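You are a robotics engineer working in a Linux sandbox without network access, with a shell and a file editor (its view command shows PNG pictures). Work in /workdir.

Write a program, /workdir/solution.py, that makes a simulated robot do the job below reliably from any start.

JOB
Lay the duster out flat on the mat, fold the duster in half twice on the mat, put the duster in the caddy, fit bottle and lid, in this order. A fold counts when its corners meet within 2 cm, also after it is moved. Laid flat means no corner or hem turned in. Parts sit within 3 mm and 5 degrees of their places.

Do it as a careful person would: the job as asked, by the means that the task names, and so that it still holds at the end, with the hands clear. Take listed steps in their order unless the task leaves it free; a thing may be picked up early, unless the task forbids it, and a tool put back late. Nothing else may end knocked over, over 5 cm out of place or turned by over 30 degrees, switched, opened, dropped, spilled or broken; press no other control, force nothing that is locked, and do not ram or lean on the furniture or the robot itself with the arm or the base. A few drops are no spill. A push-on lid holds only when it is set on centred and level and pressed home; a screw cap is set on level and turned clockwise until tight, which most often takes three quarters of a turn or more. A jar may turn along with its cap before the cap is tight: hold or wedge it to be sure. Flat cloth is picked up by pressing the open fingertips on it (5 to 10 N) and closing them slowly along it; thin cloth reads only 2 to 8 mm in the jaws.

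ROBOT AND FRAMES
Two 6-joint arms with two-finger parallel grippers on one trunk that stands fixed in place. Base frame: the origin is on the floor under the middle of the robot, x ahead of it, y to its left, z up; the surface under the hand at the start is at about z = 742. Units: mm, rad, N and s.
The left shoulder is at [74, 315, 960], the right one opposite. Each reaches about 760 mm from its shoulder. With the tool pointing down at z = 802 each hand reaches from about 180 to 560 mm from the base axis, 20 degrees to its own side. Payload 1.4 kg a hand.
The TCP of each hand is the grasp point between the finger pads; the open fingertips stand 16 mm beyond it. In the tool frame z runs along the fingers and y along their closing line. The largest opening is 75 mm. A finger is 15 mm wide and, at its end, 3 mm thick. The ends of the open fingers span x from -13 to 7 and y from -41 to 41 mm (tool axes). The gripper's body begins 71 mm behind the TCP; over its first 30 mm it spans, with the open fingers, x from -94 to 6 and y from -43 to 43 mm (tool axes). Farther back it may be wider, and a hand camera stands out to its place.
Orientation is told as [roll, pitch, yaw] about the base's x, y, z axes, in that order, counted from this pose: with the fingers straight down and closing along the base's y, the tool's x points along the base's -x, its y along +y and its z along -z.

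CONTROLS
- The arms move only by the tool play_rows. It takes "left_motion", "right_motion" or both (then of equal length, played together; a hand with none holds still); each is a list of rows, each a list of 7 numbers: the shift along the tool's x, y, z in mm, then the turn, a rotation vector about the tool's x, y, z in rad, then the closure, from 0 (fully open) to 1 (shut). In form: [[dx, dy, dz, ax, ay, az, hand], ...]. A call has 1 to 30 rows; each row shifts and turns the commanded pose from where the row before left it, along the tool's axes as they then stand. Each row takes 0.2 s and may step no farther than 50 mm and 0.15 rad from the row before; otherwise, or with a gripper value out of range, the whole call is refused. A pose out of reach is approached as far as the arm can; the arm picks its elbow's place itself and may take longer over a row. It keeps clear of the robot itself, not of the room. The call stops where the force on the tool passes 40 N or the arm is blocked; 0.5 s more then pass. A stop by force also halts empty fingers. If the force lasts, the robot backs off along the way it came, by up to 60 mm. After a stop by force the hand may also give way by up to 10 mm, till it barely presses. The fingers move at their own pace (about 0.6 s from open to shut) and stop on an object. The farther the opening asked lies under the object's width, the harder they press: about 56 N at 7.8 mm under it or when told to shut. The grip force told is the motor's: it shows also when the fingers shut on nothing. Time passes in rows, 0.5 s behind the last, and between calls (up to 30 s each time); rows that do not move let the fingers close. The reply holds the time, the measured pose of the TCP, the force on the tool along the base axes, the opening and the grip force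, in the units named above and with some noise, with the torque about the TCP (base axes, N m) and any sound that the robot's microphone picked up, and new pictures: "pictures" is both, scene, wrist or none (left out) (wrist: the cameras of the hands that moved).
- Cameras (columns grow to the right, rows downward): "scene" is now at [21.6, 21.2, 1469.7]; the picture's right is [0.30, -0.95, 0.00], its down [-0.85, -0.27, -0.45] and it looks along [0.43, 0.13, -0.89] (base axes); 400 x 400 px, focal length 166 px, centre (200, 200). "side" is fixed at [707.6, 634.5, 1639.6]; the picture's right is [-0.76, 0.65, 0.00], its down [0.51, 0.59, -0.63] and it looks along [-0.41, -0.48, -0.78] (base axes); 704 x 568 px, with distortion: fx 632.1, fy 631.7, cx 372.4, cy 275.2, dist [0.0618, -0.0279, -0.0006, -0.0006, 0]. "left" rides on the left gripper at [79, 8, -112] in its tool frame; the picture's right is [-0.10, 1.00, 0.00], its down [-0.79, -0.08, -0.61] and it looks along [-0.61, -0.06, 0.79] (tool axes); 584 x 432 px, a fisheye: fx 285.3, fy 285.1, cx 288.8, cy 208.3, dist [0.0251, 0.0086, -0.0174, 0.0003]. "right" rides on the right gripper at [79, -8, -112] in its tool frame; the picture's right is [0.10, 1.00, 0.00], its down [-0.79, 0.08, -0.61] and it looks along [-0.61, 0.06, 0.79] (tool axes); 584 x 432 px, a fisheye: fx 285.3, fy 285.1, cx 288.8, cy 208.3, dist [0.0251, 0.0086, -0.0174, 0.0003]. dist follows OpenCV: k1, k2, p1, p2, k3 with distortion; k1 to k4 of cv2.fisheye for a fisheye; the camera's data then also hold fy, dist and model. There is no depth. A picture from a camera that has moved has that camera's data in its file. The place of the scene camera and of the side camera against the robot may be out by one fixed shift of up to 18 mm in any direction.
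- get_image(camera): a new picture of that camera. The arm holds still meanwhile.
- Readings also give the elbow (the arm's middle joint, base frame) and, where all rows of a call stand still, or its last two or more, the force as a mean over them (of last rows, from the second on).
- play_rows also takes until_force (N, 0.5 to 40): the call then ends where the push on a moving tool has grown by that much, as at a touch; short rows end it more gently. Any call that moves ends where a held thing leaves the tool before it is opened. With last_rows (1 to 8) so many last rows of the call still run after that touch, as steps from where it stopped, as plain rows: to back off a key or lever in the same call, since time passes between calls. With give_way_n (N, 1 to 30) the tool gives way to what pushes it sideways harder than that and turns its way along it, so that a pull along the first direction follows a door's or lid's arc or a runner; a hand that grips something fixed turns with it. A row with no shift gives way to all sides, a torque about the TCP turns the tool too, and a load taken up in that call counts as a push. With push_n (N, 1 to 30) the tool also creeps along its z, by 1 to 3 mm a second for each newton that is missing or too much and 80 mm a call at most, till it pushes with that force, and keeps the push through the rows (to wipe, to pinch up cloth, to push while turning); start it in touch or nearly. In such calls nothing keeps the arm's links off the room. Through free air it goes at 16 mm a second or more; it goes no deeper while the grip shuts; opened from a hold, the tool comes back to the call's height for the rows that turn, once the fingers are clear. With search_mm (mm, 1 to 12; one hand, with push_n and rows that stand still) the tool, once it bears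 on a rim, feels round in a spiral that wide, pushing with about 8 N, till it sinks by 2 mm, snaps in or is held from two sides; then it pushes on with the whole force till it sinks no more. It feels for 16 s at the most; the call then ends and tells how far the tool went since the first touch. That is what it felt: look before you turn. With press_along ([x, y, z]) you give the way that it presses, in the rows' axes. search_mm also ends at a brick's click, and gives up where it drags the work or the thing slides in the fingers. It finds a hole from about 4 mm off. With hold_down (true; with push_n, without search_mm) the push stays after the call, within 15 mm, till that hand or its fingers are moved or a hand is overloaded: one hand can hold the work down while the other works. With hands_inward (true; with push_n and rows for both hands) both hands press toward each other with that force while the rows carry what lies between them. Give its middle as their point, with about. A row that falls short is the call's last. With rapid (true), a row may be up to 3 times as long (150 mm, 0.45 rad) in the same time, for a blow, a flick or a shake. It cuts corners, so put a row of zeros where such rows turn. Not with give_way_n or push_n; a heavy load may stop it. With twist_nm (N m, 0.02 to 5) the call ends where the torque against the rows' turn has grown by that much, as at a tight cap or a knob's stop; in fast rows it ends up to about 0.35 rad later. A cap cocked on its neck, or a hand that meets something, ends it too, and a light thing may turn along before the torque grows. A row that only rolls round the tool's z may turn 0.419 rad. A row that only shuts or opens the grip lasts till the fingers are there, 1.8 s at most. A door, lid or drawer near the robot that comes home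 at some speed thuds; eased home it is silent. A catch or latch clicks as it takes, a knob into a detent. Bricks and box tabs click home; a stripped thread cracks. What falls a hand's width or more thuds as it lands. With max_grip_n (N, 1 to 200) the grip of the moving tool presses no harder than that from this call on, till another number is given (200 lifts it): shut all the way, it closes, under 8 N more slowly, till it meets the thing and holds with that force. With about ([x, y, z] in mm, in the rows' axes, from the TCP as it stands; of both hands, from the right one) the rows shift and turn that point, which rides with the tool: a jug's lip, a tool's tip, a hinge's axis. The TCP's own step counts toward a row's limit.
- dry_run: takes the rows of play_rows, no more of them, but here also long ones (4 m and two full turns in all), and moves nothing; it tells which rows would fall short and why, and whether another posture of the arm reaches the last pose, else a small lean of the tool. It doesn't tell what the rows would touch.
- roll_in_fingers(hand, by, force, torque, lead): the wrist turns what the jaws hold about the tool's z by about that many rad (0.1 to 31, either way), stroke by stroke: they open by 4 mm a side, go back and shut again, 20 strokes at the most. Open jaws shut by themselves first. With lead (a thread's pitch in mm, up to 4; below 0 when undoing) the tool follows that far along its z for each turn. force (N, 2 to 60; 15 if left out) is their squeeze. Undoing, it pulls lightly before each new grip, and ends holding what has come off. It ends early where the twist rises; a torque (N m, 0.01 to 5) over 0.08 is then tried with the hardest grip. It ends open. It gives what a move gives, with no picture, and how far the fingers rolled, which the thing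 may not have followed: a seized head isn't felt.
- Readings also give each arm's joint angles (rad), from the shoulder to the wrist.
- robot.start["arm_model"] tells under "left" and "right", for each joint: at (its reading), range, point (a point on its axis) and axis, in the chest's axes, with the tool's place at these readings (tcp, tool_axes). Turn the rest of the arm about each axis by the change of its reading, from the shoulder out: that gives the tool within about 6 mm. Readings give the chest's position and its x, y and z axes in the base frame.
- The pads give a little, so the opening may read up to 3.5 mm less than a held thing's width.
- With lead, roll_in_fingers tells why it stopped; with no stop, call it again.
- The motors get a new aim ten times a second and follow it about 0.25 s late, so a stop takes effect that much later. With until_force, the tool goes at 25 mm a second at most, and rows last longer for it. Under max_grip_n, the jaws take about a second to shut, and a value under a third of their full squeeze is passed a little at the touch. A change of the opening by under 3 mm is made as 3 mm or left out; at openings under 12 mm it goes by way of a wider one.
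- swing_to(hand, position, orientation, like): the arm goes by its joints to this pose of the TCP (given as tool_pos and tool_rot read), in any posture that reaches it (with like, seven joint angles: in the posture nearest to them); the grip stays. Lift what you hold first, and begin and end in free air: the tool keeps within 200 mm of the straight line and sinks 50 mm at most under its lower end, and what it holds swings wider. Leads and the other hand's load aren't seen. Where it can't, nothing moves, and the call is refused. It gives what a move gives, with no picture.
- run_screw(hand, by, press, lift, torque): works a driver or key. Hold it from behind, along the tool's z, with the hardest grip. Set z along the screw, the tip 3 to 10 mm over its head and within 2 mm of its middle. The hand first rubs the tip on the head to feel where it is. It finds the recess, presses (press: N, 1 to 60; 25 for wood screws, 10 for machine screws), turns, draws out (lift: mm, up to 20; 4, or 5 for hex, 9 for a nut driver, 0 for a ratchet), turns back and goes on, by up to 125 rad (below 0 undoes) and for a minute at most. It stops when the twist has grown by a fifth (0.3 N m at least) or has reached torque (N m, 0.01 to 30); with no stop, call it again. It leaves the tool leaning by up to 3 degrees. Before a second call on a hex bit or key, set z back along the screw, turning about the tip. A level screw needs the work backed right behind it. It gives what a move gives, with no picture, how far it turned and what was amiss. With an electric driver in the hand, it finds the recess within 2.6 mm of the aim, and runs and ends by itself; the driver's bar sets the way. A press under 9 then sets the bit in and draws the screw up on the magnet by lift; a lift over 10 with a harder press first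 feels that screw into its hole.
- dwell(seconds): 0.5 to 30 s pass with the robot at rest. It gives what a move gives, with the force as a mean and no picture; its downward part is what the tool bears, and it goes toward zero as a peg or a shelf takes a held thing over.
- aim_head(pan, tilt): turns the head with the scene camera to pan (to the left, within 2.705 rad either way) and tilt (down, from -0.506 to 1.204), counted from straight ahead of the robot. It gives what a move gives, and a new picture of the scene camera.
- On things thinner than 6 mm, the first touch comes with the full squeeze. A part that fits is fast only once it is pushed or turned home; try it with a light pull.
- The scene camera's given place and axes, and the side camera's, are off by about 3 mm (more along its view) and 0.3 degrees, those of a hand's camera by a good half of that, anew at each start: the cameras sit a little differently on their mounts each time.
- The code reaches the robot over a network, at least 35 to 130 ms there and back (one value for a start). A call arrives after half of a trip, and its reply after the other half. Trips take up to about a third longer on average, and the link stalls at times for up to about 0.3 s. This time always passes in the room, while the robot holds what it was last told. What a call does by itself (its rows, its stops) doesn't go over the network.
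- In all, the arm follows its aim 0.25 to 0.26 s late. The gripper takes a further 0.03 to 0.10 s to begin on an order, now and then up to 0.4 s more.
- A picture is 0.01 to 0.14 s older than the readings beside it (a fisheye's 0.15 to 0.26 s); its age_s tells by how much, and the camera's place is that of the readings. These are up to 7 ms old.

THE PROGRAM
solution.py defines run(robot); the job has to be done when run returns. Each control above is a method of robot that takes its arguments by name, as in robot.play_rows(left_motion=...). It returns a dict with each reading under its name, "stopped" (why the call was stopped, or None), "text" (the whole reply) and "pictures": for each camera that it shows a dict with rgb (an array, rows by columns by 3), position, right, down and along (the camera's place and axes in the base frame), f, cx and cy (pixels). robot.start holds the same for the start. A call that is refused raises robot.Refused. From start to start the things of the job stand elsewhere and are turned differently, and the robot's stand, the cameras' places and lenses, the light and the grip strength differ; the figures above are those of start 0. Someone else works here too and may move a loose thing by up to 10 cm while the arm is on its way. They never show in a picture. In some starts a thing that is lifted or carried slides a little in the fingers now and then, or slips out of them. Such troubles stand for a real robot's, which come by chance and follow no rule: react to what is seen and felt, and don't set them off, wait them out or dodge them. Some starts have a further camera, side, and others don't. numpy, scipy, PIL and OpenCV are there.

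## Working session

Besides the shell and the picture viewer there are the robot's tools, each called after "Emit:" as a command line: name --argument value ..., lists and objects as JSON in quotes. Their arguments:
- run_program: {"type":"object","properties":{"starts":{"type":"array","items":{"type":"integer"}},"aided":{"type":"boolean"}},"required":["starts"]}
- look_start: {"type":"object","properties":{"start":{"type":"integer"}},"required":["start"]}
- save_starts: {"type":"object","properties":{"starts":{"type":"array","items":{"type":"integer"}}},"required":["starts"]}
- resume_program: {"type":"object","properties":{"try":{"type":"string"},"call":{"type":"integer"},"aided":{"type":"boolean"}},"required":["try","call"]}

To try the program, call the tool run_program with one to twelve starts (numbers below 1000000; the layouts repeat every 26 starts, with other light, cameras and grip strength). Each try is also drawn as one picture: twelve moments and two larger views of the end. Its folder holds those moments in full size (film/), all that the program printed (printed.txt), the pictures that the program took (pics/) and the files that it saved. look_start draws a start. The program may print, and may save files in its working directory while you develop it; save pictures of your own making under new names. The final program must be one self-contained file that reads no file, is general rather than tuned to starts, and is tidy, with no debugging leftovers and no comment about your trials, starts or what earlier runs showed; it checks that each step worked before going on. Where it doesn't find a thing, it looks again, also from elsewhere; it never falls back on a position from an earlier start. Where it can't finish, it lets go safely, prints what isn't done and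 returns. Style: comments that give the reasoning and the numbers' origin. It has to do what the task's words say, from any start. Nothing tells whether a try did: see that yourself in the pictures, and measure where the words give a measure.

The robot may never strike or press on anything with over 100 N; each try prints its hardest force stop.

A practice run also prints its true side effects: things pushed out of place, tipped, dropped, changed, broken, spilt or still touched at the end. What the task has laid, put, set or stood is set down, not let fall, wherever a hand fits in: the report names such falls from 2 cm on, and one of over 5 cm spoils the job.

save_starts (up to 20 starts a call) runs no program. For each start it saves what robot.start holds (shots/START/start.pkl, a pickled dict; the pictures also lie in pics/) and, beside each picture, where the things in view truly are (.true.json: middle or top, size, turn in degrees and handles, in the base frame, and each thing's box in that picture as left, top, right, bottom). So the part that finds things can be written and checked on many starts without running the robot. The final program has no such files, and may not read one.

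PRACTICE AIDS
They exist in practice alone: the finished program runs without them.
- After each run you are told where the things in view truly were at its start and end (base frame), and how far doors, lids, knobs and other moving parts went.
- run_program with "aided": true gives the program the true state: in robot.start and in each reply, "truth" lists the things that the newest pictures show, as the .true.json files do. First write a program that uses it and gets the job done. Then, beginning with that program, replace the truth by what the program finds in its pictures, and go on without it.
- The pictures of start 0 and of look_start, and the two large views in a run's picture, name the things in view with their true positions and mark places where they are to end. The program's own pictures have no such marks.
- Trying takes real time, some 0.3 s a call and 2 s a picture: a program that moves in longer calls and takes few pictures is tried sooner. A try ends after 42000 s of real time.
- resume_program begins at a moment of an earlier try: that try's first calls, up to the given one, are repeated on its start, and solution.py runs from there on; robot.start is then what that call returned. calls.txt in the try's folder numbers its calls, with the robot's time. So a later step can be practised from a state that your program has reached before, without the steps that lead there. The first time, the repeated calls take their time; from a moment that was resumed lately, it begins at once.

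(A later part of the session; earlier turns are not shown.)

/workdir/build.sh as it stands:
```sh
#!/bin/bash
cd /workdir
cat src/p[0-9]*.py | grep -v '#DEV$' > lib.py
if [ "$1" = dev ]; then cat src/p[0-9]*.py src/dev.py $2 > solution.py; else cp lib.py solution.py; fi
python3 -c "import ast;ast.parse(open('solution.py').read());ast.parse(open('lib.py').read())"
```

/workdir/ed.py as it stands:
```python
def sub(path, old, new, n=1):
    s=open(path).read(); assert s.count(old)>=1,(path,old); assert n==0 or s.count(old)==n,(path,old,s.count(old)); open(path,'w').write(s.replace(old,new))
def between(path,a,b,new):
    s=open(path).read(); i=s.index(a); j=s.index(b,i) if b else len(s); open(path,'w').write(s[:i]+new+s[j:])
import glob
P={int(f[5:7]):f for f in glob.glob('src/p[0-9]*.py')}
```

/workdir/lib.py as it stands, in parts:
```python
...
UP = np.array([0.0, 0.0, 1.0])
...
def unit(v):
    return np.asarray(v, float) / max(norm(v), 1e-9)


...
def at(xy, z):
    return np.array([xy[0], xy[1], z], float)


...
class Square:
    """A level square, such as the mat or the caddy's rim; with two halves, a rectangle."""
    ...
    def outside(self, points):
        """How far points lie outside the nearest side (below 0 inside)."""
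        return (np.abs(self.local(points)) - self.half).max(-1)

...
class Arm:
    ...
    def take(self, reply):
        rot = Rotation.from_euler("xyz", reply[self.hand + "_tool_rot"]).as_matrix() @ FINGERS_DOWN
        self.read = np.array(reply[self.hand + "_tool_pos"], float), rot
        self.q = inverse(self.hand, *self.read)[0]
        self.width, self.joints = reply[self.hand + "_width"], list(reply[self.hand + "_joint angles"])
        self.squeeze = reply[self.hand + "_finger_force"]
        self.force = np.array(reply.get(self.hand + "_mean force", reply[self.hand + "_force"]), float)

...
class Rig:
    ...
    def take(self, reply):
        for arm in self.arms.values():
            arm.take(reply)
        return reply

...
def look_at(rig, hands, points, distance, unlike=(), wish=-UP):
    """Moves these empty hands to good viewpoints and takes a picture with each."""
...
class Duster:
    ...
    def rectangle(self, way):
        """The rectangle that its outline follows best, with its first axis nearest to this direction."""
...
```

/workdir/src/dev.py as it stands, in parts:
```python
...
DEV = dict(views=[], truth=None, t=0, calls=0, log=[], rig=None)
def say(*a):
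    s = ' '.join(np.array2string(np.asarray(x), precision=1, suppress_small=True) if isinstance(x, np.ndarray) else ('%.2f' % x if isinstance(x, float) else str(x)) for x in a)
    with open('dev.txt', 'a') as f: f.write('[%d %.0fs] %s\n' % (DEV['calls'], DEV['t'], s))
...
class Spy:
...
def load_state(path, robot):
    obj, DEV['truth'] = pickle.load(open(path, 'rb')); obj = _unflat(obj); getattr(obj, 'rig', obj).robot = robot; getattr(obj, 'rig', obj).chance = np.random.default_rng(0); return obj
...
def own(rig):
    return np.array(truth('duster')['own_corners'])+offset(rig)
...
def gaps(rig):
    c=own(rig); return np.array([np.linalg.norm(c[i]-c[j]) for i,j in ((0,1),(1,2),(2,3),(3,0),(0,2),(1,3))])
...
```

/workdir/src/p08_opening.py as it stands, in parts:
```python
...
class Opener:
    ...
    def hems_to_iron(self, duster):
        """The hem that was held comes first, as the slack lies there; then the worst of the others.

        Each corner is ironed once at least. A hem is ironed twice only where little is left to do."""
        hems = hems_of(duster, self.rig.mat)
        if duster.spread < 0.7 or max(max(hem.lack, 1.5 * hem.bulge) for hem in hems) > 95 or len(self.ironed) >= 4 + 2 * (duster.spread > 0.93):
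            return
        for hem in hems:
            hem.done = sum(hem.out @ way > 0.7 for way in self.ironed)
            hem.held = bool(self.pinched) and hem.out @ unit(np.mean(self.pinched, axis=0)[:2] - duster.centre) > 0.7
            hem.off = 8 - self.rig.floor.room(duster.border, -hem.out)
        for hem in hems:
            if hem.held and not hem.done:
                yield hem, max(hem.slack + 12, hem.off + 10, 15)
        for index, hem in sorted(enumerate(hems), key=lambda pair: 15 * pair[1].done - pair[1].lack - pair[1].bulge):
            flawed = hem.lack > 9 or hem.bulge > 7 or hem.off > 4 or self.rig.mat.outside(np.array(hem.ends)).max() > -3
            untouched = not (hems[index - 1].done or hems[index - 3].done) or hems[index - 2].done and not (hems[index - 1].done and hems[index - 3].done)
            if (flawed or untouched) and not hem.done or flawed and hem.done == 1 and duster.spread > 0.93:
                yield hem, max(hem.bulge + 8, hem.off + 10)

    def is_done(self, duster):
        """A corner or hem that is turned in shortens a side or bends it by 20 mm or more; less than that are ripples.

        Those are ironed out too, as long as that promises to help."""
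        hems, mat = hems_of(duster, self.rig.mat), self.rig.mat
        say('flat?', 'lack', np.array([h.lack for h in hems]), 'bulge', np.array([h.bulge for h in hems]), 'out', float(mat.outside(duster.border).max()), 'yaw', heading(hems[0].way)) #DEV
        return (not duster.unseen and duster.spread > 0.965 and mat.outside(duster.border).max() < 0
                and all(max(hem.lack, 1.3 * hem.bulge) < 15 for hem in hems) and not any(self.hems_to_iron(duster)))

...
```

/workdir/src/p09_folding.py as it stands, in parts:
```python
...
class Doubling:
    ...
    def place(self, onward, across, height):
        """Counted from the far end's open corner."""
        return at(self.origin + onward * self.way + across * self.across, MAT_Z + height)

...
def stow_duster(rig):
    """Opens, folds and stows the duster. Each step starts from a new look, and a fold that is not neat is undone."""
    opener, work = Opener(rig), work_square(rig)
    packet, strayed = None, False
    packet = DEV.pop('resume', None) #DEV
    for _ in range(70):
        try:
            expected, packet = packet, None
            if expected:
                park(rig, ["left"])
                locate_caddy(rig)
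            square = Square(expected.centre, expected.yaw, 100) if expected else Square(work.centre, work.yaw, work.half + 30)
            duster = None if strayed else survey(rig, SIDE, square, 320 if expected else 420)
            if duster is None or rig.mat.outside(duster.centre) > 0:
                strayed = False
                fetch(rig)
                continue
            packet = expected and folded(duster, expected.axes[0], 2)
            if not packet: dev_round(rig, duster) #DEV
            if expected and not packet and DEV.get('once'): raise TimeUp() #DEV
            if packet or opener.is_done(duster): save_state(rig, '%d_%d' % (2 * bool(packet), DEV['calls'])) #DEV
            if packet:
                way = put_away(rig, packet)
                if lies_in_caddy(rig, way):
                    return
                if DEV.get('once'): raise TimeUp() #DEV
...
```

```bash
cd /workdir; python3 - <<'E'
from ed import *
between(P[8],'''        for hem in hems:
            if hem.held and not hem.done:''','    def is_done(','''        for index, hem in enumerate(hems):
            hem.fresh = (not hem.done) * ((not hems[index - 1].done) + (not hems[index - 3].done))   # corners not yet ironed
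            if hem.held and not hem.done:
                yield hem, max(hem.slack + 12, hem.off + 10, 15)
        for hem in sorted(hems, key=lambda hem: 15 * hem.done - hem.lack - hem.bulge - 4 * hem.fresh):
            flawed = hem.lack > 9 or hem.bulge > 7 or hem.off > 4 or self.rig.mat.outside(np.array(hem.ends)).max() > -3
            if (flawed and hem.done <= (duster.spread > 0.93)) or hem.fresh == max(1, *(other.fresh for other in hems)):
                yield hem, max(hem.bulge + 8, hem.off + 10)

''')
sub(P[9],'''    packet, strayed = None, False
''','''    packet, strayed, misses = None, False, 0
''')
sub(P[9],"packet = expected and folded(duster, expected.axes[0], 2)","packet = folded(duster, expected.axes[0], 2) if expected and misses < 3 else None\n            misses = misses + 1 if packet else 0")
E
cat > e22.py <<'E'
_run, _in, _fold0 = run, lies_in_caddy, folded
def close_looks(rig, hand, corner, out, label, both=False):
    for wish, distance in ((-UP, 200), (unit(at(-out, -1.0)), 220))[:1 + both]:
        pts = np.array([corner + at(d, 0) for d in ((0, 0), (30, 0), (-30, 0), (0, 30), (0, -30))]) - at(15 * out, 0)
        try: look_at(rig, [hand], pts, distance, wish=wish); say('CLOSE', label, len(DEV['views']) - 1)
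        except Knocked: raise
        except Failed as f: say('no close look', f)
def lies_in_caddy(rig, way):
    seen = _in(rig, way); good = gaps(rig).max() < 21; say('VERDICT seen', seen, 'true', gaps(rig).max(), DEV['V'])
    close_looks(rig, 'right', own(rig).mean(0), unit(rig.caddy.axes[1] - rig.caddy.axes[0]), 'caddy')
    DEV['V'] = dict(smooth=1 - DEV['V']['smooth'])
    return False
def folded(duster, way, folds):
    rig = DEV['rig']; box = _fold0(duster, way, folds); rough = duster.rectangle(way)
    if rig.mat.outside(duster.centre) > 0: return box
    if folds == 1:
        if box is not None:
            for end in (1, -1): close_looks(rig, 'left', at(rough.place(rough.half * (-1, end)), 746), unit(end * rough.axes[1] - rough.axes[0]), 'strip%d' % end)
        return box
    if gaps(rig).max() < 60: close_looks(rig, 'left', at(rough.place(rough.half * (-1, 1)), 748), unit(rough.axes[1] - rough.axes[0]), 'packet', True)
    if box is None and gaps(rig).max() < 30: say('ACCEPTED by truth'); return rough
    if gaps(rig).max() > 34: say('REJECTED by truth', box is not None); return None
    return box
def run(robot):
    DEV['limit'] = 900; DEV['V'] = dict(smooth=DEV['var'] % 2)
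    try: _run(Spy(robot))
    except TimeUp: say('TIME UP')
E
./build.sh dev e22.py; for s in 0 6 9; do (timeout 550 python3 mock.py $s 2>&1 | tail -5; grep "SKEW\|plan \|FAILED\|IRON\|backstop\|SMOOTH\|VERDICT\|FOLD" /tmp/mock_start$s/dev.txt | cut -c1-200 | head -14) > /tmp/m$s.txt & done; wait; cat /tmp/m0.txt /tmp/m6.txt /tmp/m9.txt
```

```text
laid [421.67073062  -1.92785435] [-0.16589043 -0.98614419] [-0.12060272 -0.99270085]
while handling the duster: the first fold is not neat
laid [492.65635216  68.01731707] [0.99981228 0.01937545] [ 0.99950404 -0.0314908 ]
0 ended 902.4000000000004
[74 148s] IRON [569.1 -90.2] [569.6 200.6] lack 4.27 bulge 1.78 slack 26.21 outward 3.86 aside [0. 0.] insets (11, 11)
[88 170s] IRON [301.  189.9] [300.6 -78. ] lack 27.10 bulge 19.45 slack 25.83 outward 27.45 aside [-0. -0.] insets (11, 11)
[102 192s] SKEW shear 0.06 shifts -15.09 4.39 lead 5.40 pitch -0.00 -0.00
[102 192s] plan 3.70 [('left', array([424.23731828, 182.59727381, 742.        ]), -1.92, -0.0), ('right', array([424.00078878, -74.50684614, 742.        ]), -1.47, -0.0)]
[124 229s] FOLD size [288.5 292.8] at [424.5  54.1] yaw 4.71 stray -85.26 4.04 spread 0.90 gaps [294.  294.  294.  294.  415.8 415.8] top 810.00 open 0.20
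[126 232s] FAILED the first fold is not neat
laid [419.73829653  -3.76076564] [-0.18505047 -0.98272902] [-0.11513694 -0.99334963]
while handling the duster: the first fold is not neat
laid [345.91892804  17.57536693] [-0.99997606  0.00691891] [-0.99983779 -0.01801082]
6 ended 900.4000000000005
[74 149s] IRON [ 577.6 -140.4] [578.8 150.5] lack 4.07 bulge 2.14 slack 26.39 outward 38.39 aside [0. 0.] insets (11, 11)
[88 172s] IRON [310.7 138.5] [ 309.6 -128. ] lack 28.51 bulge 18.68 slack 26.28 outward 25.78 aside [-0. -0.] insets (11, 11)
[102 194s] SKEW shear 0.10 shifts -10.89 -0.00 lead 5.54 pitch -0.00 -0.00
[102 194s] plan 3.39 [('left', array([433.55933379, 132.93272295, 742.        ]), -1.82, -0.0), ('right', array([ 432.97089146, -126.46418776,  742.        ]), -1.57, -0.0)]
[124 231s] FOLD size [288.7 292.2] at [433.5   6. ] yaw 4.71 stray -67.89 3.48 spread 0.86 gaps [294.  294.  294.  294.  415.8 415.8] top 798.00 open 0.20
[126 235s] FAILED the first fold is not neat
laid [459.51992484  -4.4365335 ] [-0.19513856 -0.98077568] [-0.36991908 -0.92906398]
while handling the duster: the first fold is not neat
laid [556.62922742 118.25877832] [0.99988289 0.01530395] [ 0.99888582 -0.04719227]
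9 ended 900.2000000000011
[76 157s] IRON [628.7 -41.5] [628.8 250.4] lack 3.19 bulge 1.75 slack 25.88 outward 37.88 aside [0. 0.] insets (11, 11)
[90 180s] IRON [359.9 238.7] [359.9 -27.9] lack 28.40 bulge 19.28 slack 25.80 outward 25.31 aside [ 0. -0.] insets (11, 11)
[104 201s] SKEW shear 0.19 shifts -15.09 6.58 lead 4.44 pitch -0.00 -0.00
[104 201s] plan 4.47 [('left', array([483.57118079, 232.03332548, 742.        ]), -1.92, -0.0), ('right', array([483.35257567, -24.32753101, 742.        ]), -1.42, -0.0)]
[126 238s] FOLD size [288.8 292.4] at [484.  103.1] yaw 4.72 stray -122.88 4.94 spread 0.89 gaps [294.  294.  294.  294.  415.8 415.8] top 804.00 open 0.24
[128 241s] FAILED the first fold is not neat
```

```bash
cd /workdir; cat mres.py | cut -c1-200; cat > x2.py <<'E'
def resumed(robot, path, span):
    rig = load_state(path, robot); rig.take(robot.start); DEV['rig'] = rig; DEV['t'] = robot.start['t']; DEV['limit'] = DEV['t']+span
    DEV['side'] = not os.getcwd().startswith('/tmp/mock'); return rig
def run(robot):
    robot = Spy(robot); DEV['V'] = dict(smooth=1)
    try:
        rig = resumed(robot, '/workdir/runs/047_start70/state_2_153.pkl', 130)
        DEV['resume'] = Square((370.5, -26.3), -0.40, (75.5, 74.7)); DEV['once'] = 1
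        stow_duster(rig)
    except TimeUp: say('TIME UP')
    except Failed as f: say('FAILED', f)
E
cat e22.py x2.py > e20.py; ./build.sh dev e20.py; timeout 500 python3 mres.py 18 /workdir/runs/047_start70/state_2_153.pkl 370 -26 -0.4 72 2>&1 | tail; grep -v "view \|tips right" /tmp/mock_start18/dev.txt | cut -c1-200 | tail -20
```

```text
"""mock resume: python3 mres.py START statefile x y yaw"""
import sys,os,numpy as np,mock
from mock import *
n=int(sys.argv[1]); d='/tmp/mock_res'; os.system(f'rm -rf {d}; mkdir {d}'); m=Mock(n); os.chdir(d)
G={'__name__':'sol'}; exec(compile(open('/workdir/solution.py').read(),'/workdir/solution.py','exec'),G)
rig=G['load_state'](sys.argv[2],None); m.mat=Square(rig.mat.centre,rig.mat.yaw,210)
for h,a in rig.arms.items(): m.pose[h]=a.sent
m.k=4; b=Square([float(x) for x in sys.argv[3:5]],float(sys.argv[5]),(int(sys.argv[6]) if len(sys.argv)>6 else 72,147)); m.poly=b.corners(); m.own=np.c_[m.poly[[0,3,3,0]],[744]*4]; m.start.update(m.re
L=G['load_state']
def load(p,r):
    rig=L(p,r)
    for a in rig.arms.values(): a.calibration=G['Calibration'](a.hand); a.calibration.mean[:]=0; a.calibration.cov*=1e-6
    return rig
G['load_state']=load; G['find_caddy']=lambda *a:G['Square'](m.T['caddyT']['top'],0,96.3)
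G['run'](m); os.system(r"grep -v 'view\|tips' dev.txt | cut -c1-220")
[6 13s] FOLD size [142.9 293.2] at [369.9 -26.1] yaw -0.40 stray -0.70 0.94 spread 0.49 gaps [294.   0. 294.   0. 294. 294.] top 806.00 open 0.23
[6 13s] REJECTED by truth False
[6 13s] ROUND 0 spread 0.49 true 0.23 top 806.00 gaps [294.   0. 294.   0. 294. 294.] unseen 0 [1.0, 1.0, 1.0, 0.9]
[6 13s] TIME UPgrep: /tmp/mock_start18/dev.txt: No such file or directory
```

```bash
cd /workdir; sed -e "s/else 72,147)/else 72,73)/" -e "s/m.k=4;/m.k=5;/" -e "s/m.poly\[\[0,3,3,0\]\]/m.poly[[3,3,3,3]]/" mres.py > mres2.py; sed -i "s/m.start.update(m.re/m.T['duster']['own_corners']=m.own.tolist(); m.start.update(m.re/" mres2.py; sed -i "s#grep -v 'view\\\\|tips'#grep -v 'view\\\\|  tips'#" mres2.py; timeout 500 python3 mres2.py 18 /workdir/runs/047_start70/state_2_153.pkl 370 -26 -0.4 73 2>&1 | tail -20
```

```text
[6 13s] FOLD size [144.8 144.8] at [370. -26.] yaw -0.40 stray -0.73 0.48 spread 0.24 gaps [0. 0. 0. 0. 0. 0.] top 806.00 open 0.23
[8 15s] CLOSE packet 3
[10 17s] CLOSE packet 4
[10 17s] STATE 2_10
[10 17s] PK before (along,left,z) [[0, 0, 0], [0, 0, 0], [0, 0, 0]] at [-118.   417.5  744. ] max 0.00 open 0.23 top 806.00 tips [458.5 -61.8 935.9] w 0.00
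[10 17s] backstop 0.10 [380.7  -0.5 754. ] 0.10 -0.29 -0.53
[19 29s] PK shut (along,left,z) [[0, 0, 0], [0, 0, 0], [0, 0, 0]] at [-118.   417.5  744. ] max 0.00 open 0.23 top 806.00 tips [373.2 -30.5 736.8] w 4.60
[23 35s] PK held (along,left,z) [[0, 0, 0], [0, 0, 0], [0, 0, 0]] at [-118.   417.5  744. ] max 0.00 open 0.23 top 806.00 tips [352.1 -59.5 762.5] w 4.60
[25 42s] PK entry (along,left,z) [[0, 0, 0], [0, 0, 0], [0, 0, 0]] at [-118.   417.5  744. ] max 0.00 open 0.23 top 806.00 tips [ 448.5 -242.1  815. ] w 4.60
[27 47s] PK inside (along,left,z) [[0, 0, 0], [0, 0, 0], [0, 0, 0]] at [-118.   417.5  744. ] max 0.00 open 0.23 top 806.00 tips [ 452.5 -377.   752.8] w 4.60
[31 53s] PK free (along,left,z) [[0, 0, 0], [0, 0, 0], [0, 0, 0]] at [-118.   417.5  744. ] max 0.00 open 0.23 top 806.00 tips [ 484.4 -351.9  981. ] w 0.00
[31 53s] SMOOTH [-69.4  69.2] [-69.4  82.3]
[37 63s] slid right lacking [ -7.9 -10.3] z 749.50 F [0. 0. 0.]
[40 68s] in caddy -25.95
[40 68s] PK after (along,left,z) [[0, 0, 0], [0, 0, 0], [0, 0, 0]] at [-118.   417.5  744. ] max 0.00 open 0.23 top 806.00 tips [ 492.  -432.1  967.7] w 0.00
[40 68s] FOLD size [140. 140.] at [ 440. -345.] yaw -1.57 stray -0.85 0.76 spread 0.23 gaps [0. 0. 0. 0. 0. 0.] top 806.00 open 0.23
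[40 68s] VERDICT seen True true 0.00 {'smooth': 1}
[42 72s] CLOSE caddy 11
[42 72s] TIME UP
```

```bash
cd /workdir; ./build.sh dev e22.py; cp -r src old/src_050
```

```text
(no output)
```

Emit:
run_program --starts '[74,75,76,77,78,79,80,81,82,83,84,85]' --aided true

```text
start 74: the program ran to its end; ended at 902 s after 427 calls; force stops 0; side effects: lc duster is still touched; picture: runs/050_start74/film.png
truly, at the start (base frame, mm): duster middle [453.0, -52.0, 763.0], its own corners [[439.0, -59.0, 744.0], [476.0, -139.0, 743.0], [438.0, -12.0, 768.0], [487.0, 41.0, 743.0]], 20% lying open; mat top [430.0, -50.0, 742.0], turned -90.0 degrees; caddy top [390.0, -395.0, 744.0], turned -90.0 degrees; polish bottle middle [705.0, 241.0, 792.0], turned -111.0 degrees; caddy lid middle [374.0, 264.0, 760.0], turned -84.0 degrees; caddy middle [414.0, -395.0, 767.0], turned -90.0 degrees
truly, at the end (base frame, mm): duster middle [433.0, -22.0, 1004.0], its own corners [[392.0, -38.0, 818.0], [409.0, -12.0, 938.0], [391.0, -3.0, 1157.0], [419.0, 9.0, 946.0]], 9% lying open; mat top [430.0, -50.0, 742.0], turned -90.0 degrees; caddy top [390.0, -395.0, 744.0], turned -90.0 degrees; polish bottle middle [705.0, 241.0, 792.0], turned -111.0 degrees; caddy lid middle [374.0, 264.0, 760.0], turned -84.0 degrees

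start 75: the program ran to its end; ended at 901 s after 438 calls; force stops 0; side effects: lc duster is still touched; picture: runs/050_start75/film.png
truly, at the start (base frame, mm): duster middle [452.0, 56.0, 765.0], its own corners [[450.0, 42.0, 743.0], [514.0, -10.0, 743.0], [431.0, 122.0, 765.0], [433.0, 160.0, 743.0]], 22% lying open; mat top [480.0, 50.0, 742.0], turned -90.0 degrees; caddy top [440.0, -295.0, 744.0], turned -90.0 degrees; polish bottle middle [590.0, 370.0, 792.0], turned -10.0 degrees; caddy lid middle [399.0, 454.0, 760.0], turned -177.0 degrees; caddy middle [464.0, -295.0, 767.0], turned -90.0 degrees
truly, at the end (base frame, mm): duster middle [416.0, -33.0, 762.0], its own corners [[357.0, -84.0, 752.0], [435.0, -3.0, 749.0], [411.0, 7.0, 743.0], [371.0, -62.0, 743.0]], 14% lying open; mat top [480.0, 50.0, 742.0], turned -90.0 degrees; caddy top [446.0, -415.0, 744.0], turned -85.0 degrees; polish bottle middle [590.0, 370.0, 792.0], turned -10.0 degrees; caddy lid middle [399.0, 454.0, 760.0], turned -177.0 degrees; caddy middle [471.0, -413.0, 767.0], turned -85.0 degrees; leaflet middle [828.0, 37.0, 873.0], turned -84.0 degrees

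start 76: the program ran to its end; ended at 900 s after 409 calls; force stops 0; side effects: lc duster is still touched; picture: runs/050_start76/film.png
truly, at the start (base frame, mm): duster middle [447.0, 56.0, 769.0], its own corners [[445.0, 64.0, 746.0], [468.0, -24.0, 743.0], [445.0, 114.0, 778.0], [463.0, 168.0, 743.0]], 19% lying open; mat top [480.0, 50.0, 742.0], turned -90.0 degrees; caddy top [440.0, -295.0, 744.0], turned -90.0 degrees; polish bottle middle [493.0, 309.0, 792.0], turned 132.0 degrees; caddy lid middle [482.0, 474.0, 760.0], turned 161.0 degrees; caddy middle [464.0, -295.0, 767.0], turned -90.0 degrees
truly, at the end (base frame, mm): duster middle [443.0, 24.0, 746.0], its own corners [[315.0, 172.0, 757.0], [316.0, -103.0, 762.0], [544.0, -115.0, 743.0], [562.0, 156.0, 751.0]], 83% lying open; mat top [480.0, 50.0, 742.0], turned -90.0 degrees; caddy top [440.0, -296.0, 744.0], turned -90.0 degrees; polish bottle middle [493.0, 309.0, 792.0], turned 132.0 degrees; caddy lid middle [482.0, 474.0, 760.0], turned 161.0 degrees; caddy middle [464.0, -296.0, 767.0], turned -90.0 degrees; leaflet middle [861.0, 45.0, 873.0], turned -90.0 degrees

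start 77: the program ran to its end; ended at 901 s after 430 calls; force stops 0; side effects: lc duster is still touched; picture: runs/050_start77/film.png
truly, at the start (base frame, mm): duster middle [354.0, 34.0, 765.0], its own corners [[357.0, 35.0, 744.0], [401.0, -26.0, 743.0], [374.0, 81.0, 770.0], [386.0, 148.0, 744.0]], 22% lying open; caddy top [340.0, -345.0, 744.0], turned -90.0 degrees; polish bottle middle [563.0, 372.0, 792.0], turned 135.0 degrees; caddy lid middle [355.0, 411.0, 760.0], turned -108.0 degrees; caddy middle [364.0, -345.0, 767.0], turned -90.0 degrees
truly, at the end (base frame, mm): duster middle [439.0, 3.0, 750.0], its own corners [[298.0, 130.0, 743.0], [526.0, 120.0, 743.0], [560.0, -105.0, 750.0], [322.0, -138.0, 743.0]], 71% lying open; mat top [380.0, 0.0, 742.0], turned -90.0 degrees; polish bottle middle [563.0, 372.0, 792.0], turned 135.0 degrees; caddy lid middle [355.0, 411.0, 760.0], turned -108.0 degrees; leaflet middle [743.0, 78.0, 873.0], turned -82.0 degrees; caddy middle [364.0, -345.0, 767.0], turned -90.0 degrees

start 78: the program ran to its end; ended at 903 s after 420 calls; force stops 0; side effects: none; picture: runs/050_start78/film.png
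truly, at the start (base frame, mm): duster middle [467.0, 121.0, 766.0], its own corners [[461.0, 108.0, 743.0], [478.0, 26.0, 743.0], [466.0, 182.0, 780.0], [530.0, 202.0, 743.0]], 20% lying open; mat top [380.0, 100.0, 742.0], turned -90.0 degrees; caddy top [340.0, -245.0, 744.0], turned -90.0 degrees; polish bottle middle [534.0, 366.0, 792.0], turned 109.0 degrees; caddy lid middle [282.0, 457.0, 760.0], turned -96.0 degrees; caddy middle [364.0, -245.0, 767.0], turned -90.0 degrees
truly, at the end (base frame, mm): duster middle [359.0, 61.0, 747.0], its own corners [[296.0, 135.0, 762.0], [314.0, 139.0, 754.0], [291.0, 135.0, 743.0], [303.0, 141.0, 749.0]], 26% lying open; mat top [380.0, 100.0, 742.0], turned -90.0 degrees; caddy top [340.0, -245.0, 744.0], turned -90.0 degrees; polish bottle middle [534.0, 366.0, 792.0], turned 109.0 degrees; caddy lid middle [282.0, 457.0, 760.0], turned -96.0 degrees; caddy middle [364.0, -245.0, 767.0], turned -90.0 degrees; leaflet middle [715.0, 216.0, 873.0], turned -81.0 degrees

start 79: the program ran to its end; ended at 907 s after 434 calls; force stops 0; side effects: lc duster is still touched; picture: runs/050_start79/film.png
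truly, at the start (base frame, mm): duster middle [525.0, 111.0, 762.0], its own corners [[526.0, 112.0, 743.0], [572.0, 33.0, 743.0], [507.0, 166.0, 758.0], [540.0, 235.0, 744.0]], 23% lying open; mat top [480.0, 100.0, 742.0], turned -90.0 degrees; caddy top [440.0, -245.0, 744.0], turned -90.0 degrees; polish bottle middle [554.0, 347.0, 792.0], turned 99.0 degrees; caddy lid middle [420.0, 531.0, 760.0], turned -156.0 degrees; caddy middle [464.0, -245.0, 767.0], turned -90.0 degrees
truly, at the end (base frame, mm): duster middle [442.0, 62.0, 745.0], its own corners [[304.0, -93.0, 743.0], [554.0, -72.0, 743.0], [545.0, 214.0, 743.0], [300.0, 197.0, 744.0]], 89% lying open; mat top [480.0, 100.0, 742.0], turned -90.0 degrees; caddy top [440.0, -246.0, 744.0], turned -90.0 degrees; polish bottle middle [554.0, 347.0, 792.0], turned 99.0 degrees; caddy lid middle [420.0, 531.0, 760.0], turned -156.0 degrees; caddy middle [464.0, -246.0, 767.0], turned -90.0 degrees; leaflet middle [851.0, 158.0, 873.0], turned -91.0 degrees

start 80: the program ran to its end; ended at 900 s after 422 calls; force stops 0; side effects: lc duster is still touched; picture: runs/050_start80/film.png
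truly, at the start (base frame, mm): duster middle [542.0, 91.0, 765.0], its own corners [[535.0, 91.0, 743.0], [545.0, -10.0, 750.0], [521.0, 119.0, 774.0], [565.0, 200.0, 744.0]], 22% lying open; mat top [480.0, 100.0, 742.0], turned -90.0 degrees; caddy top [440.0, -245.0, 744.0], turned -90.0 degrees; polish bottle middle [553.0, 457.0, 792.0], turned -142.0 degrees; caddy lid middle [397.0, 516.0, 760.0], turned -178.0 degrees; caddy middle [464.0, -245.0, 767.0], turned -90.0 degrees
truly, at the end (base frame, mm): duster middle [434.0, 65.0, 758.0], its own corners [[589.0, 106.0, 755.0], [306.0, 144.0, 743.0], [299.0, 138.0, 743.0], [594.0, 102.0, 750.0]], 39% lying open; mat top [480.0, 100.0, 742.0], turned -90.0 degrees; caddy top [440.0, -245.0, 744.0], turned -90.0 degrees; polish bottle middle [553.0, 457.0, 792.0], turned -142.0 degrees; caddy lid middle [397.0, 516.0, 760.0], turned -178.0 degrees; leaflet middle [835.0, 178.0, 873.0], turned -87.0 degrees; caddy middle [464.0, -245.0, 767.0], turned -90.0 degrees

start 81: the program ran to its end; ended at 901 s after 431 calls; force stops 0; side effects: none; picture: runs/050_start81/film.png
truly, at the start (base frame, mm): duster middle [386.0, -31.0, 763.0], its own corners [[382.0, -41.0, 743.0], [383.0, -110.0, 750.0], [350.0, 10.0, 779.0], [417.0, 42.0, 743.0]], 21% lying open; mat top [380.0, -50.0, 742.0], turned -90.0 degrees; caddy top [340.0, -395.0, 744.0], turned -90.0 degrees; polish bottle middle [560.0, 243.0, 792.0], turned -115.0 degrees; caddy lid middle [325.0, 324.0, 760.0], turned -91.0 degrees; caddy middle [364.0, -395.0, 767.0], turned -90.0 degrees
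truly, at the end (base frame, mm): duster middle [356.0, -49.0, 744.0], its own corners [[217.0, -209.0, 743.0], [509.0, -182.0, 743.0], [489.0, 111.0, 743.0], [207.0, 88.0, 745.0]], 98% lying open; mat top [380.0, -50.0, 742.0], turned -90.0 degrees; caddy top [340.0, -395.0, 744.0], turned -90.0 degrees; polish bottle middle [560.0, 243.0, 792.0], turned -115.0 degrees; caddy lid middle [325.0, 324.0, 760.0], turned -91.0 degrees; leaflet middle [741.0, -67.0, 873.0], turned -98.0 degrees; caddy middle [364.0, -395.0, 767.0], turned -90.0 degrees
while handling the duster: row 5 (row 5: the arm would meet the robot's body; short by 16.0 mm and 0.052 rad)
while handling the duster: row 4 (row 4: the arm would meet the other arm; short by 17.0 mm and 0.105 rad)
while backing off: row 4 (row 4: the arm would meet the other arm; short by 14.0 mm and 0.052 rad)

start 82: the program ran to its end; ended at 904 s after 397 calls; force stops 0; side effects: none; picture: runs/050_start82/film.png
truly, at the start (base frame, mm): duster middle [530.0, -29.0, 764.0], its own corners [[512.0, -37.0, 746.0], [493.0, -127.0, 743.0], [572.0, 23.0, 767.0], [587.0, 59.0, 743.0]], 25% lying open; mat top [430.0, 0.0, 742.0], turned -90.0 degrees; caddy top [390.0, -345.0, 744.0], turned -90.0 degrees; polish bottle middle [546.0, 307.0, 792.0], turned -159.0 degrees; caddy lid middle [359.0, 375.0, 760.0], turned -109.0 degrees; caddy middle [414.0, -345.0, 767.0], turned -90.0 degrees
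truly, at the end (base frame, mm): duster middle [386.0, 24.0, 744.0], its own corners [[528.0, -130.0, 743.0], [240.0, -114.0, 749.0], [253.0, 181.0, 748.0], [524.0, 156.0, 753.0]], 97% lying open; mat top [430.0, 0.0, 742.0], turned -90.0 degrees; caddy top [390.0, -345.0, 744.0], turned -90.0 degrees; polish bottle middle [546.0, 307.0, 792.0], turned -159.0 degrees; caddy lid middle [359.0, 375.0, 760.0], turned -109.0 degrees; caddy middle [414.0, -345.0, 767.0], turned -90.0 degrees

start 83: the program ran to its end; ended at 900 s after 407 calls; force stops 0; side effects: none; picture: runs/050_start83/film.png
truly, at the start (base frame, mm): duster middle [405.0, 96.0, 761.0], its own corners [[407.0, 100.0, 743.0], [412.0, 8.0, 743.0], [405.0, 139.0, 763.0], [465.0, 178.0, 744.0]], 21% lying open; mat top [380.0, 150.0, 742.0], turned -90.0 degrees; caddy top [340.0, -195.0, 744.0], turned -90.0 degrees; polish bottle middle [290.0, 602.0, 792.0], turned 86.0 degrees; caddy lid middle [307.0, 418.0, 761.0], turned 178.0 degrees; caddy middle [364.0, -195.0, 767.0], turned -90.0 degrees
truly, at the end (base frame, mm): duster middle [392.0, 94.0, 744.0], its own corners [[543.0, 240.0, 743.0], [527.0, -47.0, 743.0], [248.0, -53.0, 743.0], [247.0, 238.0, 747.0]], 100% lying open; mat top [380.0, 150.0, 742.0], turned -90.0 degrees; caddy top [340.0, -195.0, 744.0], turned -90.0 degrees; polish bottle middle [290.0, 602.0, 792.0], turned 86.0 degrees; caddy lid middle [307.0, 418.0, 761.0], turned 178.0 degrees; caddy middle [364.0, -195.0, 767.0], turned -90.0 degrees
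while handling the duster: row 3 (row 3: the arm would meet the robot's body; short by 11.0 mm and 0.052 rad)
while handling the duster: row 1 (row 1: the arm would meet the robot's body; short by 19.0 mm and 0.07 rad)

start 84: the program ran to its end; ended at 902 s after 414 calls; force stops 0; side effects: lc duster is still touched; picture: runs/050_start84/film.png
truly, at the start (base frame, mm): duster middle [467.0, 32.0, 763.0], its own corners [[451.0, 24.0, 746.0], [493.0, -43.0, 761.0], [436.0, 91.0, 767.0], [462.0, 144.0, 744.0]], 20% lying open; mat top [480.0, 50.0, 742.0], turned -90.0 degrees; caddy top [440.0, -295.0, 744.0], turned -90.0 degrees; polish bottle middle [507.0, 321.0, 792.0], turned 44.0 degrees; caddy lid middle [517.0, 499.0, 760.0], turned 166.0 degrees; caddy middle [464.0, -295.0, 767.0], turned -90.0 degrees
truly, at the end (base frame, mm): duster middle [441.0, 21.0, 746.0], its own corners [[349.0, -125.0, 746.0], [573.0, -114.0, 743.0], [578.0, 168.0, 747.0], [346.0, 160.0, 745.0]], 81% lying open; mat top [480.0, 50.0, 742.0], turned -90.0 degrees; caddy top [440.0, -295.0, 744.0], turned -90.0 degrees; polish bottle middle [507.0, 321.0, 792.0], turned 44.0 degrees; caddy lid middle [517.0, 499.0, 760.0], turned 166.0 degrees; caddy middle [464.0, -295.0, 767.0], turned -90.0 degrees

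start 85: the program ran to its end; ended at 902 s after 401 calls; force stops 0; side effects: lc duster is still touched; picture: runs/050_start85/film.png
truly, at the start (base frame, mm): duster middle [399.0, 76.0, 761.0], its own corners [[392.0, 62.0, 743.0], [414.0, -21.0, 746.0], [360.0, 146.0, 772.0], [415.0, 189.0, 743.0]], 25% lying open; mat top [380.0, 100.0, 742.0], turned -90.0 degrees; caddy top [340.0, -245.0, 744.0], turned -90.0 degrees; polish bottle middle [583.0, 398.0, 792.0], turned 11.0 degrees; caddy lid middle [336.0, 450.0, 760.0], turned 46.0 degrees; caddy middle [364.0, -245.0, 767.0], turned -90.0 degrees
truly, at the end (base frame, mm): duster middle [341.0, 114.0, 746.0], its own corners [[202.0, 232.0, 744.0], [232.0, -45.0, 748.0], [499.0, 2.0, 756.0], [437.0, 219.0, 744.0]], 81% lying open; mat top [380.0, 100.0, 742.0], turned -90.0 degrees; caddy top [340.0, -245.0, 744.0], turned -90.0 degrees; polish bottle middle [583.0, 398.0, 792.0], turned 11.0 degrees; caddy lid middle [336.0, 450.0, 760.0], turned 46.0 degrees; leaflet middle [741.0, 70.0, 873.0], turned -95.0 degrees
```

```bash
cd /workdir; grep "SKEW\|FOLD\|FAILED\|VERDICT" runs/050_start*/dev.txt | sed 's/runs.050_start//; s/.dev.txt//; s/at \[[^]]*\] yaw [^ ]*//; s/\[[0-9]* \([0-9]*s\)\]/\1/; s/spread [^ ]*//' | cut -c1-150
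```

```text
74:643s SKEW shear 5.09 shifts -2.20 -2.20 lead 7.29 pitch -0.00 -0.00
74:684s FOLD size [147.6 306.1]  stray -11.59 4.96  gaps [297.3  14.8 292.9  21.4 310.4 279.8] top 766.00 open 0.50
74:756s FOLD size [150.6 152.1]  stray -5.31 5.35  gaps [32.1 10.8 10.6 13.2 23.2 20.3] top 761.00 open 0.27
74:821s FOLD size [148.8 151.3]  stray -5.45 4.67  gaps [ 7.8 11.6  9.4  9.7 16.4  9.9] top 767.00 open 0.26
74:821s VERDICT seen True true 16.40 {'smooth': 0}
75:682s SKEW shear -1.00 shifts -15.09 2.20 lead 5.45 pitch -0.00 -0.00
75:721s FOLD size [144.6 300.2]  stray -6.87 2.26  gaps [294.6  10.2 288.5  16.6 304.6 278.5] top 770.00 open 0.50
75:788s FOLD size [153.4 144.4]  stray -6.19 2.68  gaps [16.8 16.3 29.1 18.8 30.1 25.5] top 762.00 open 0.27
75:854s FOLD size [ 77.9 156.5]  stray -7.32 6.04  gaps [11.6 21.5 25.  19.2 22.8 28.2] top 801.00 open 0.15
75:854s VERDICT seen False true 28.23 {'smooth': 1}
77:532s SKEW shear -3.62 shifts -15.09 -4.39 lead 6.12 pitch -0.00 -0.10
77:581s FOLD size [145.  305.1]  stray -8.00 2.57  gaps [  9.9 297.6   9.2 296.8 289.2 305.3] top 764.00 open 0.51
77:647s FOLD size [152.7 146.4]  stray -8.17 6.13  gaps [ 3.3 18.4 21.6  9.  21.7  8.8] top 764.00 open 0.26
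77:711s FOLD size [142.3 157.6]  stray -5.69 6.65  gaps [ 5.  15.6 13.3  9.3 20.1  7. ] top 765.00 open 0.25
77:711s VERDICT seen True true 20.15 {'smooth': 1}
78:355s SKEW shear 2.82 shifts -6.58 -0.00 lead 6.11 pitch -0.00 -0.10
78:401s FOLD size [145.9 302.8]  stray -7.59 3.59  gaps [292.1  13.4 289.2  20.8 304.5 276.6] top 761.00 open 0.51
78:465s FOLD size [147.7 147.6]  stray -3.78 3.83  gaps [16.9 14.2 37.4 38.9  4.5 23.9] top 766.00 open 0.27
78:782s SKEW shear -2.69 shifts -21.09 6.58 lead 4.57 pitch -0.00 -0.20
78:829s FOLD size [147.3 302.2]  stray -8.77 3.88  gaps [ 10.3 297.1  22.1 293.4 306.6 283.7] top 766.00 open 0.50
78:895s FOLD size [150.4 146.6]  stray -4.44 2.21  gaps [20.1 25.8 14.7 15.9 19.6 12.2] top 767.00 open 0.26
79:328s SKEW shear -0.29 shifts -17.13 6.58 lead 4.99 pitch -0.00 -0.00
79:376s FOLD size [146.  301.2]  stray -6.55 2.03  gaps [ 12.1 294.8   9.1 295.5 304.4 285.8] top 764.00 open 0.51
79:481s FOLD size [140.  148.5]  stray -6.06 10.81  gaps [19.6 27.3  5.7 19.  21.2 23. ] top 777.00 open 0.25
79:543s FOLD size [137.1 152.9]  stray -12.96 9.55  gaps [17.9 30.9  5.2 23.6 18.4 34.9] top 785.00 open 0.24
79:543s VERDICT seen True true 34.94 {'smooth': 1}
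80:328s SKEW shear -7.87 shifts -21.09 8.74 lead -1.69 pitch -0.00 -0.20
80:375s FOLD size [144.8 298.4]  stray -4.15 11.78  gaps [  6.8 297.2  12.5 291.1 303.3 285. ] top 765.00 open 0.51
80:468s FOLD size [174.  146.5]  stray -6.49 4.56  gaps [48.4 68.2  6.5 43.7 41.4 69. ] top 771.00 open 0.30
80:826s SKEW shear -3.73 shifts -19.14 2.20 lead 4.74 pitch -0.00 -0.00
80:873s FOLD size [146.2 295.2]  stray -10.48 4.66  gaps [289.    9.2 297.2  15.5 295.2 290.9] top 759.00 open 0.50
81:500s FAILED row 5 (row 5: the arm would meet the robot's body; short by 16.0 mm and 0.052 rad)
81:516s SKEW shear -5.48 shifts -21.09 -0.00 lead 5.07 pitch -0.00 -0.20
81:559s FAILED row 4 (row 4: the arm would meet the other arm; short by 17.0 mm and 0.105 rad)
81:561s FAILED retreat row 4 (row 4: the arm would meet the other arm; short by 14.0 mm and 0.052 rad)
82:408s SKEW shear -0.96 shifts -13.00 -0.00 lead 5.54 pitch -0.00 -0.00
82:456s FOLD size [145.6 296.1]  stray -3.54 2.85  gaps [297.1   2.2 292.3   3.6 294.9 294.5] top 757.00 open 0.50
82:533s FOLD size [150.7 144.4]  stray -8.52 8.00  gaps [49.8 55.1 33.2 20.6 15.8 34. ] top 775.00 open 0.27
83:840s FAILED row 3 (row 3: the arm would meet the robot's body; short by 11.0 mm and 0.052 rad)
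83:893s FAILED row 1 (row 1: the arm would meet the robot's body; short by 19.0 mm and 0.07 rad)
84:409s SKEW shear 0.77 shifts -6.58 -4.39 lead 6.25 pitch -0.00 -0.00
84:451s FOLD size [146.  297.7]  stray -3.58 3.37  gaps [  3.  295.4  17.2 292.1 294.8 292.9] top 759.00 open 0.50
84:531s FOLD size [150.3 146.8]  stray -4.25 1.34  gaps [31.  33.8 14.7  9.1 15.1 23.9] top 765.00 open 0.27
84:596s FOLD size [136.7 155.2]  stray -7.33 12.10  gaps [28.  30.3 18.8 14.7 23.  16.1] top 776.00 open 0.24
84:596s VERDICT seen True true 30.33 {'smooth': 0}
85:500s SKEW shear -1.22 shifts -17.13 4.39 lead 5.15 pitch -0.00 -0.10
85:549s FOLD size [147.5 298.9]  stray -7.83 8.15  gaps [ 29.5 297.6   5.7 296.4 291.8 301.9] top 765.00 open 0.51
85:622s FOLD size [146.2 156.3]  stray -11.64 6.19  gaps [36.8 42.5 31.4 21.5 14.5 27. ] top 774.00 open 0.27
```

```bash
cd /workdir; python3 f2.py 050 | cut -c1-190; python3 sm.py 050 | cut -c1-330
```

```text
74 flat [-290  -7   1] [-294  -9   0] | hang [-13  -7  -3] [  0 -13  -1] L288/294 | laid [ -2 -13   8] [-12 -17  -1] | rel [ -1 -12   7] [-12 -17  -1] L292/297
75 flat [-295  -5   0] [-286 -11  -2] | hang [-20 -18  13] [ -1 -22   7] L287/291 | laid [ -7 -11   1] [  0 -18   3] | rel [  0 -10   2] [  0 -16   4] L288/294
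77 flat [-292   3   0] [-293   7   0] | hang [  6   4  27] [ -6  -9   3] L281/294 | laid [  6 -12  -3] [  2  -9   5] | rel [  5  -8  -1] [  3  -7   4] L297/296
78 flat [-295  -6  -2] [-285   2  -8] | hang [ -5  11   0] [ -8  16  12] L292/287 | laid [ -3  12   3] [ 13  13   2] | rel [ -3  12   3] [ 14  14   1] L292/289
78 flat [-292  -1   5] [-291   5   0] | hang [-43  -1   2] [-13   6   1] L289/282 | laid [-14  11  11] [  4   9  -1] | rel [-14  12  11] [  3   9  -1] L293/297
79 flat [-295   1  -2] [-296  -5   2] | hang [-54 -15  12] [ -8 -10   2] L292/287 | laid [ -3  -8   1] [  0  -9   7] | rel [  1  -8   0] [ -1  -9   7] L294/295
80 flat [-293   2   5] [-294   6  -1] | hang [-82 -15  10] [-14  -5   0] L295/286 | laid [-15 -12   2] [  0  -6   2] | rel [  0 -12   2] [  0  -6   3] L297/291
80 flat [-291   4   0] [-294   2   3] | hang [-16   3   3] [-10   4   5] L290/289 | laid [ -6   4   0] [  6  -2  14] | rel [ -7   5   0] [  6  -1  14] L288/297
82 flat [-296   2  -4] [-295   6   0] | hang [ -7   2  -1] [ -3   4   1] L292/290 | laid [ -2   2   0] [  0  -2   0] | rel [ -2   2   0] [  0  -2   0] L292/297
84 flat [-288   0  13] [-292   1  -4] | hang [-19   0  12] [ -3   0   1] L292/291 | laid [  5   3  16] [  2   0   2] | rel [  5   3  16] [  2   0   2] L292/295
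85 flat [-295   0   2] [-293  -1  -1] | hang [ -9  -7  -9] [  0  -5   2] L295/292 | laid [-29   2   2] [  2   3   0] | rel [-29   3   2] [  3   4   0] L296/297
74 .20 d.21 dL+.45 L+.43 dL+.49 dL+dL-.72 L+.80 i.89 i.93 i.96 i.98 i1.00 F[148x306]15/21@684 F[151x152]32@756 CF[149x151]16@821 .24
75 .22 dL+.42 L+.38 dL-.61 L+.83 i.93 i.96 i.99 i.99 i.99 i1.00 L-.90 i.97 i1.00 i.97 i.97 i.99 i1.00 F[145x300]10/17@721 F[153x144]30@788 CF[78x156]28@854
76 .19 dL+.49 dL+.54 dL+.53 dL+dL-.38 L-.39 dL+.44 dL+.50 L-.86 i.97 i.98 i.95 i.96 i.99 i.99
77 .22 dL-.49 L+.92 i.93 i.97 i.98 i.97 i1.00 i1.00 L-.97 i.99 i1.00 i.99 i1.00 F[145x305]9/10@581 F[153x146]22@647 CF[142x158]20@711 .20 dL-.59
78 .20 dL+.48 L-.84 i.91 i.96 i.96 i.96 xi.99 F[146x303]13/21@401 F[148x148]39@465 .27 dL+.55 L-.86 i.98 i.98 i1.00 i.98 i1.00 i.98 F[147x302]10/22@829 F[150x147]26@895
79 .23 dL+.73 L-.83 i.87 i.90 i.98 i.99 i1.00 F[146x301]9/12@376 F[140x148]27@481 CF[137x153]35@543 .20 dL+dL-.82 i.92 i.96 i.97 i.98 i.98
80 .22 dL+dL-.84 i.86 i.91 i.96 i.97 i.99 F[145x298]7/12@375 F[174x146]69@468 .30 dL+.23 dL+.52 L-.93 i.96 i.99 i.98 i1.00 i1.00 F[146x295]9/16@873
81 .21 dL+.51 L-.57 dL+.50 dL+dL-.84 i.97 i.99 i.99 i!.99 !!.40 dL+.33 dL+.46 L+.69 L-.92 i.95
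82 .25 dL+.26 dL+.67 L-.87 i.97 i1.00 i.99 i.99 i1.00 F[146x296]2/4@456 F[151x144]55@533 .27 dL+.37 dL+.53 dL+.69 L-.89 i.94
83 .21 dL+.37 dL+.47 L-.60 dL+.65 L-.79 i.83 i.88 i.95 xi.97 i.99 L+.81 i.91 i.93 xi.96 i.97 i.98 L-.88 i.96 i!.98 i1.00
84 .20 dL+.31 dL+.40 dL+dL-.88 i.95 i.99 F[146x298]3/17@451 F[150x147]34@531 CF[137x155]30@596 .19 dL-.54 L+.72 i.81 i.87 i.91
85 .25 dL+.47 L-.83 i.92 i.95 i.97 i.95 i.97 L+.87 i.93 i.97 i.99 i.99 F[148x299]6/30@549 F[146x156]42@622 .27 dL+.29 dL+dL-.76 i.82
```

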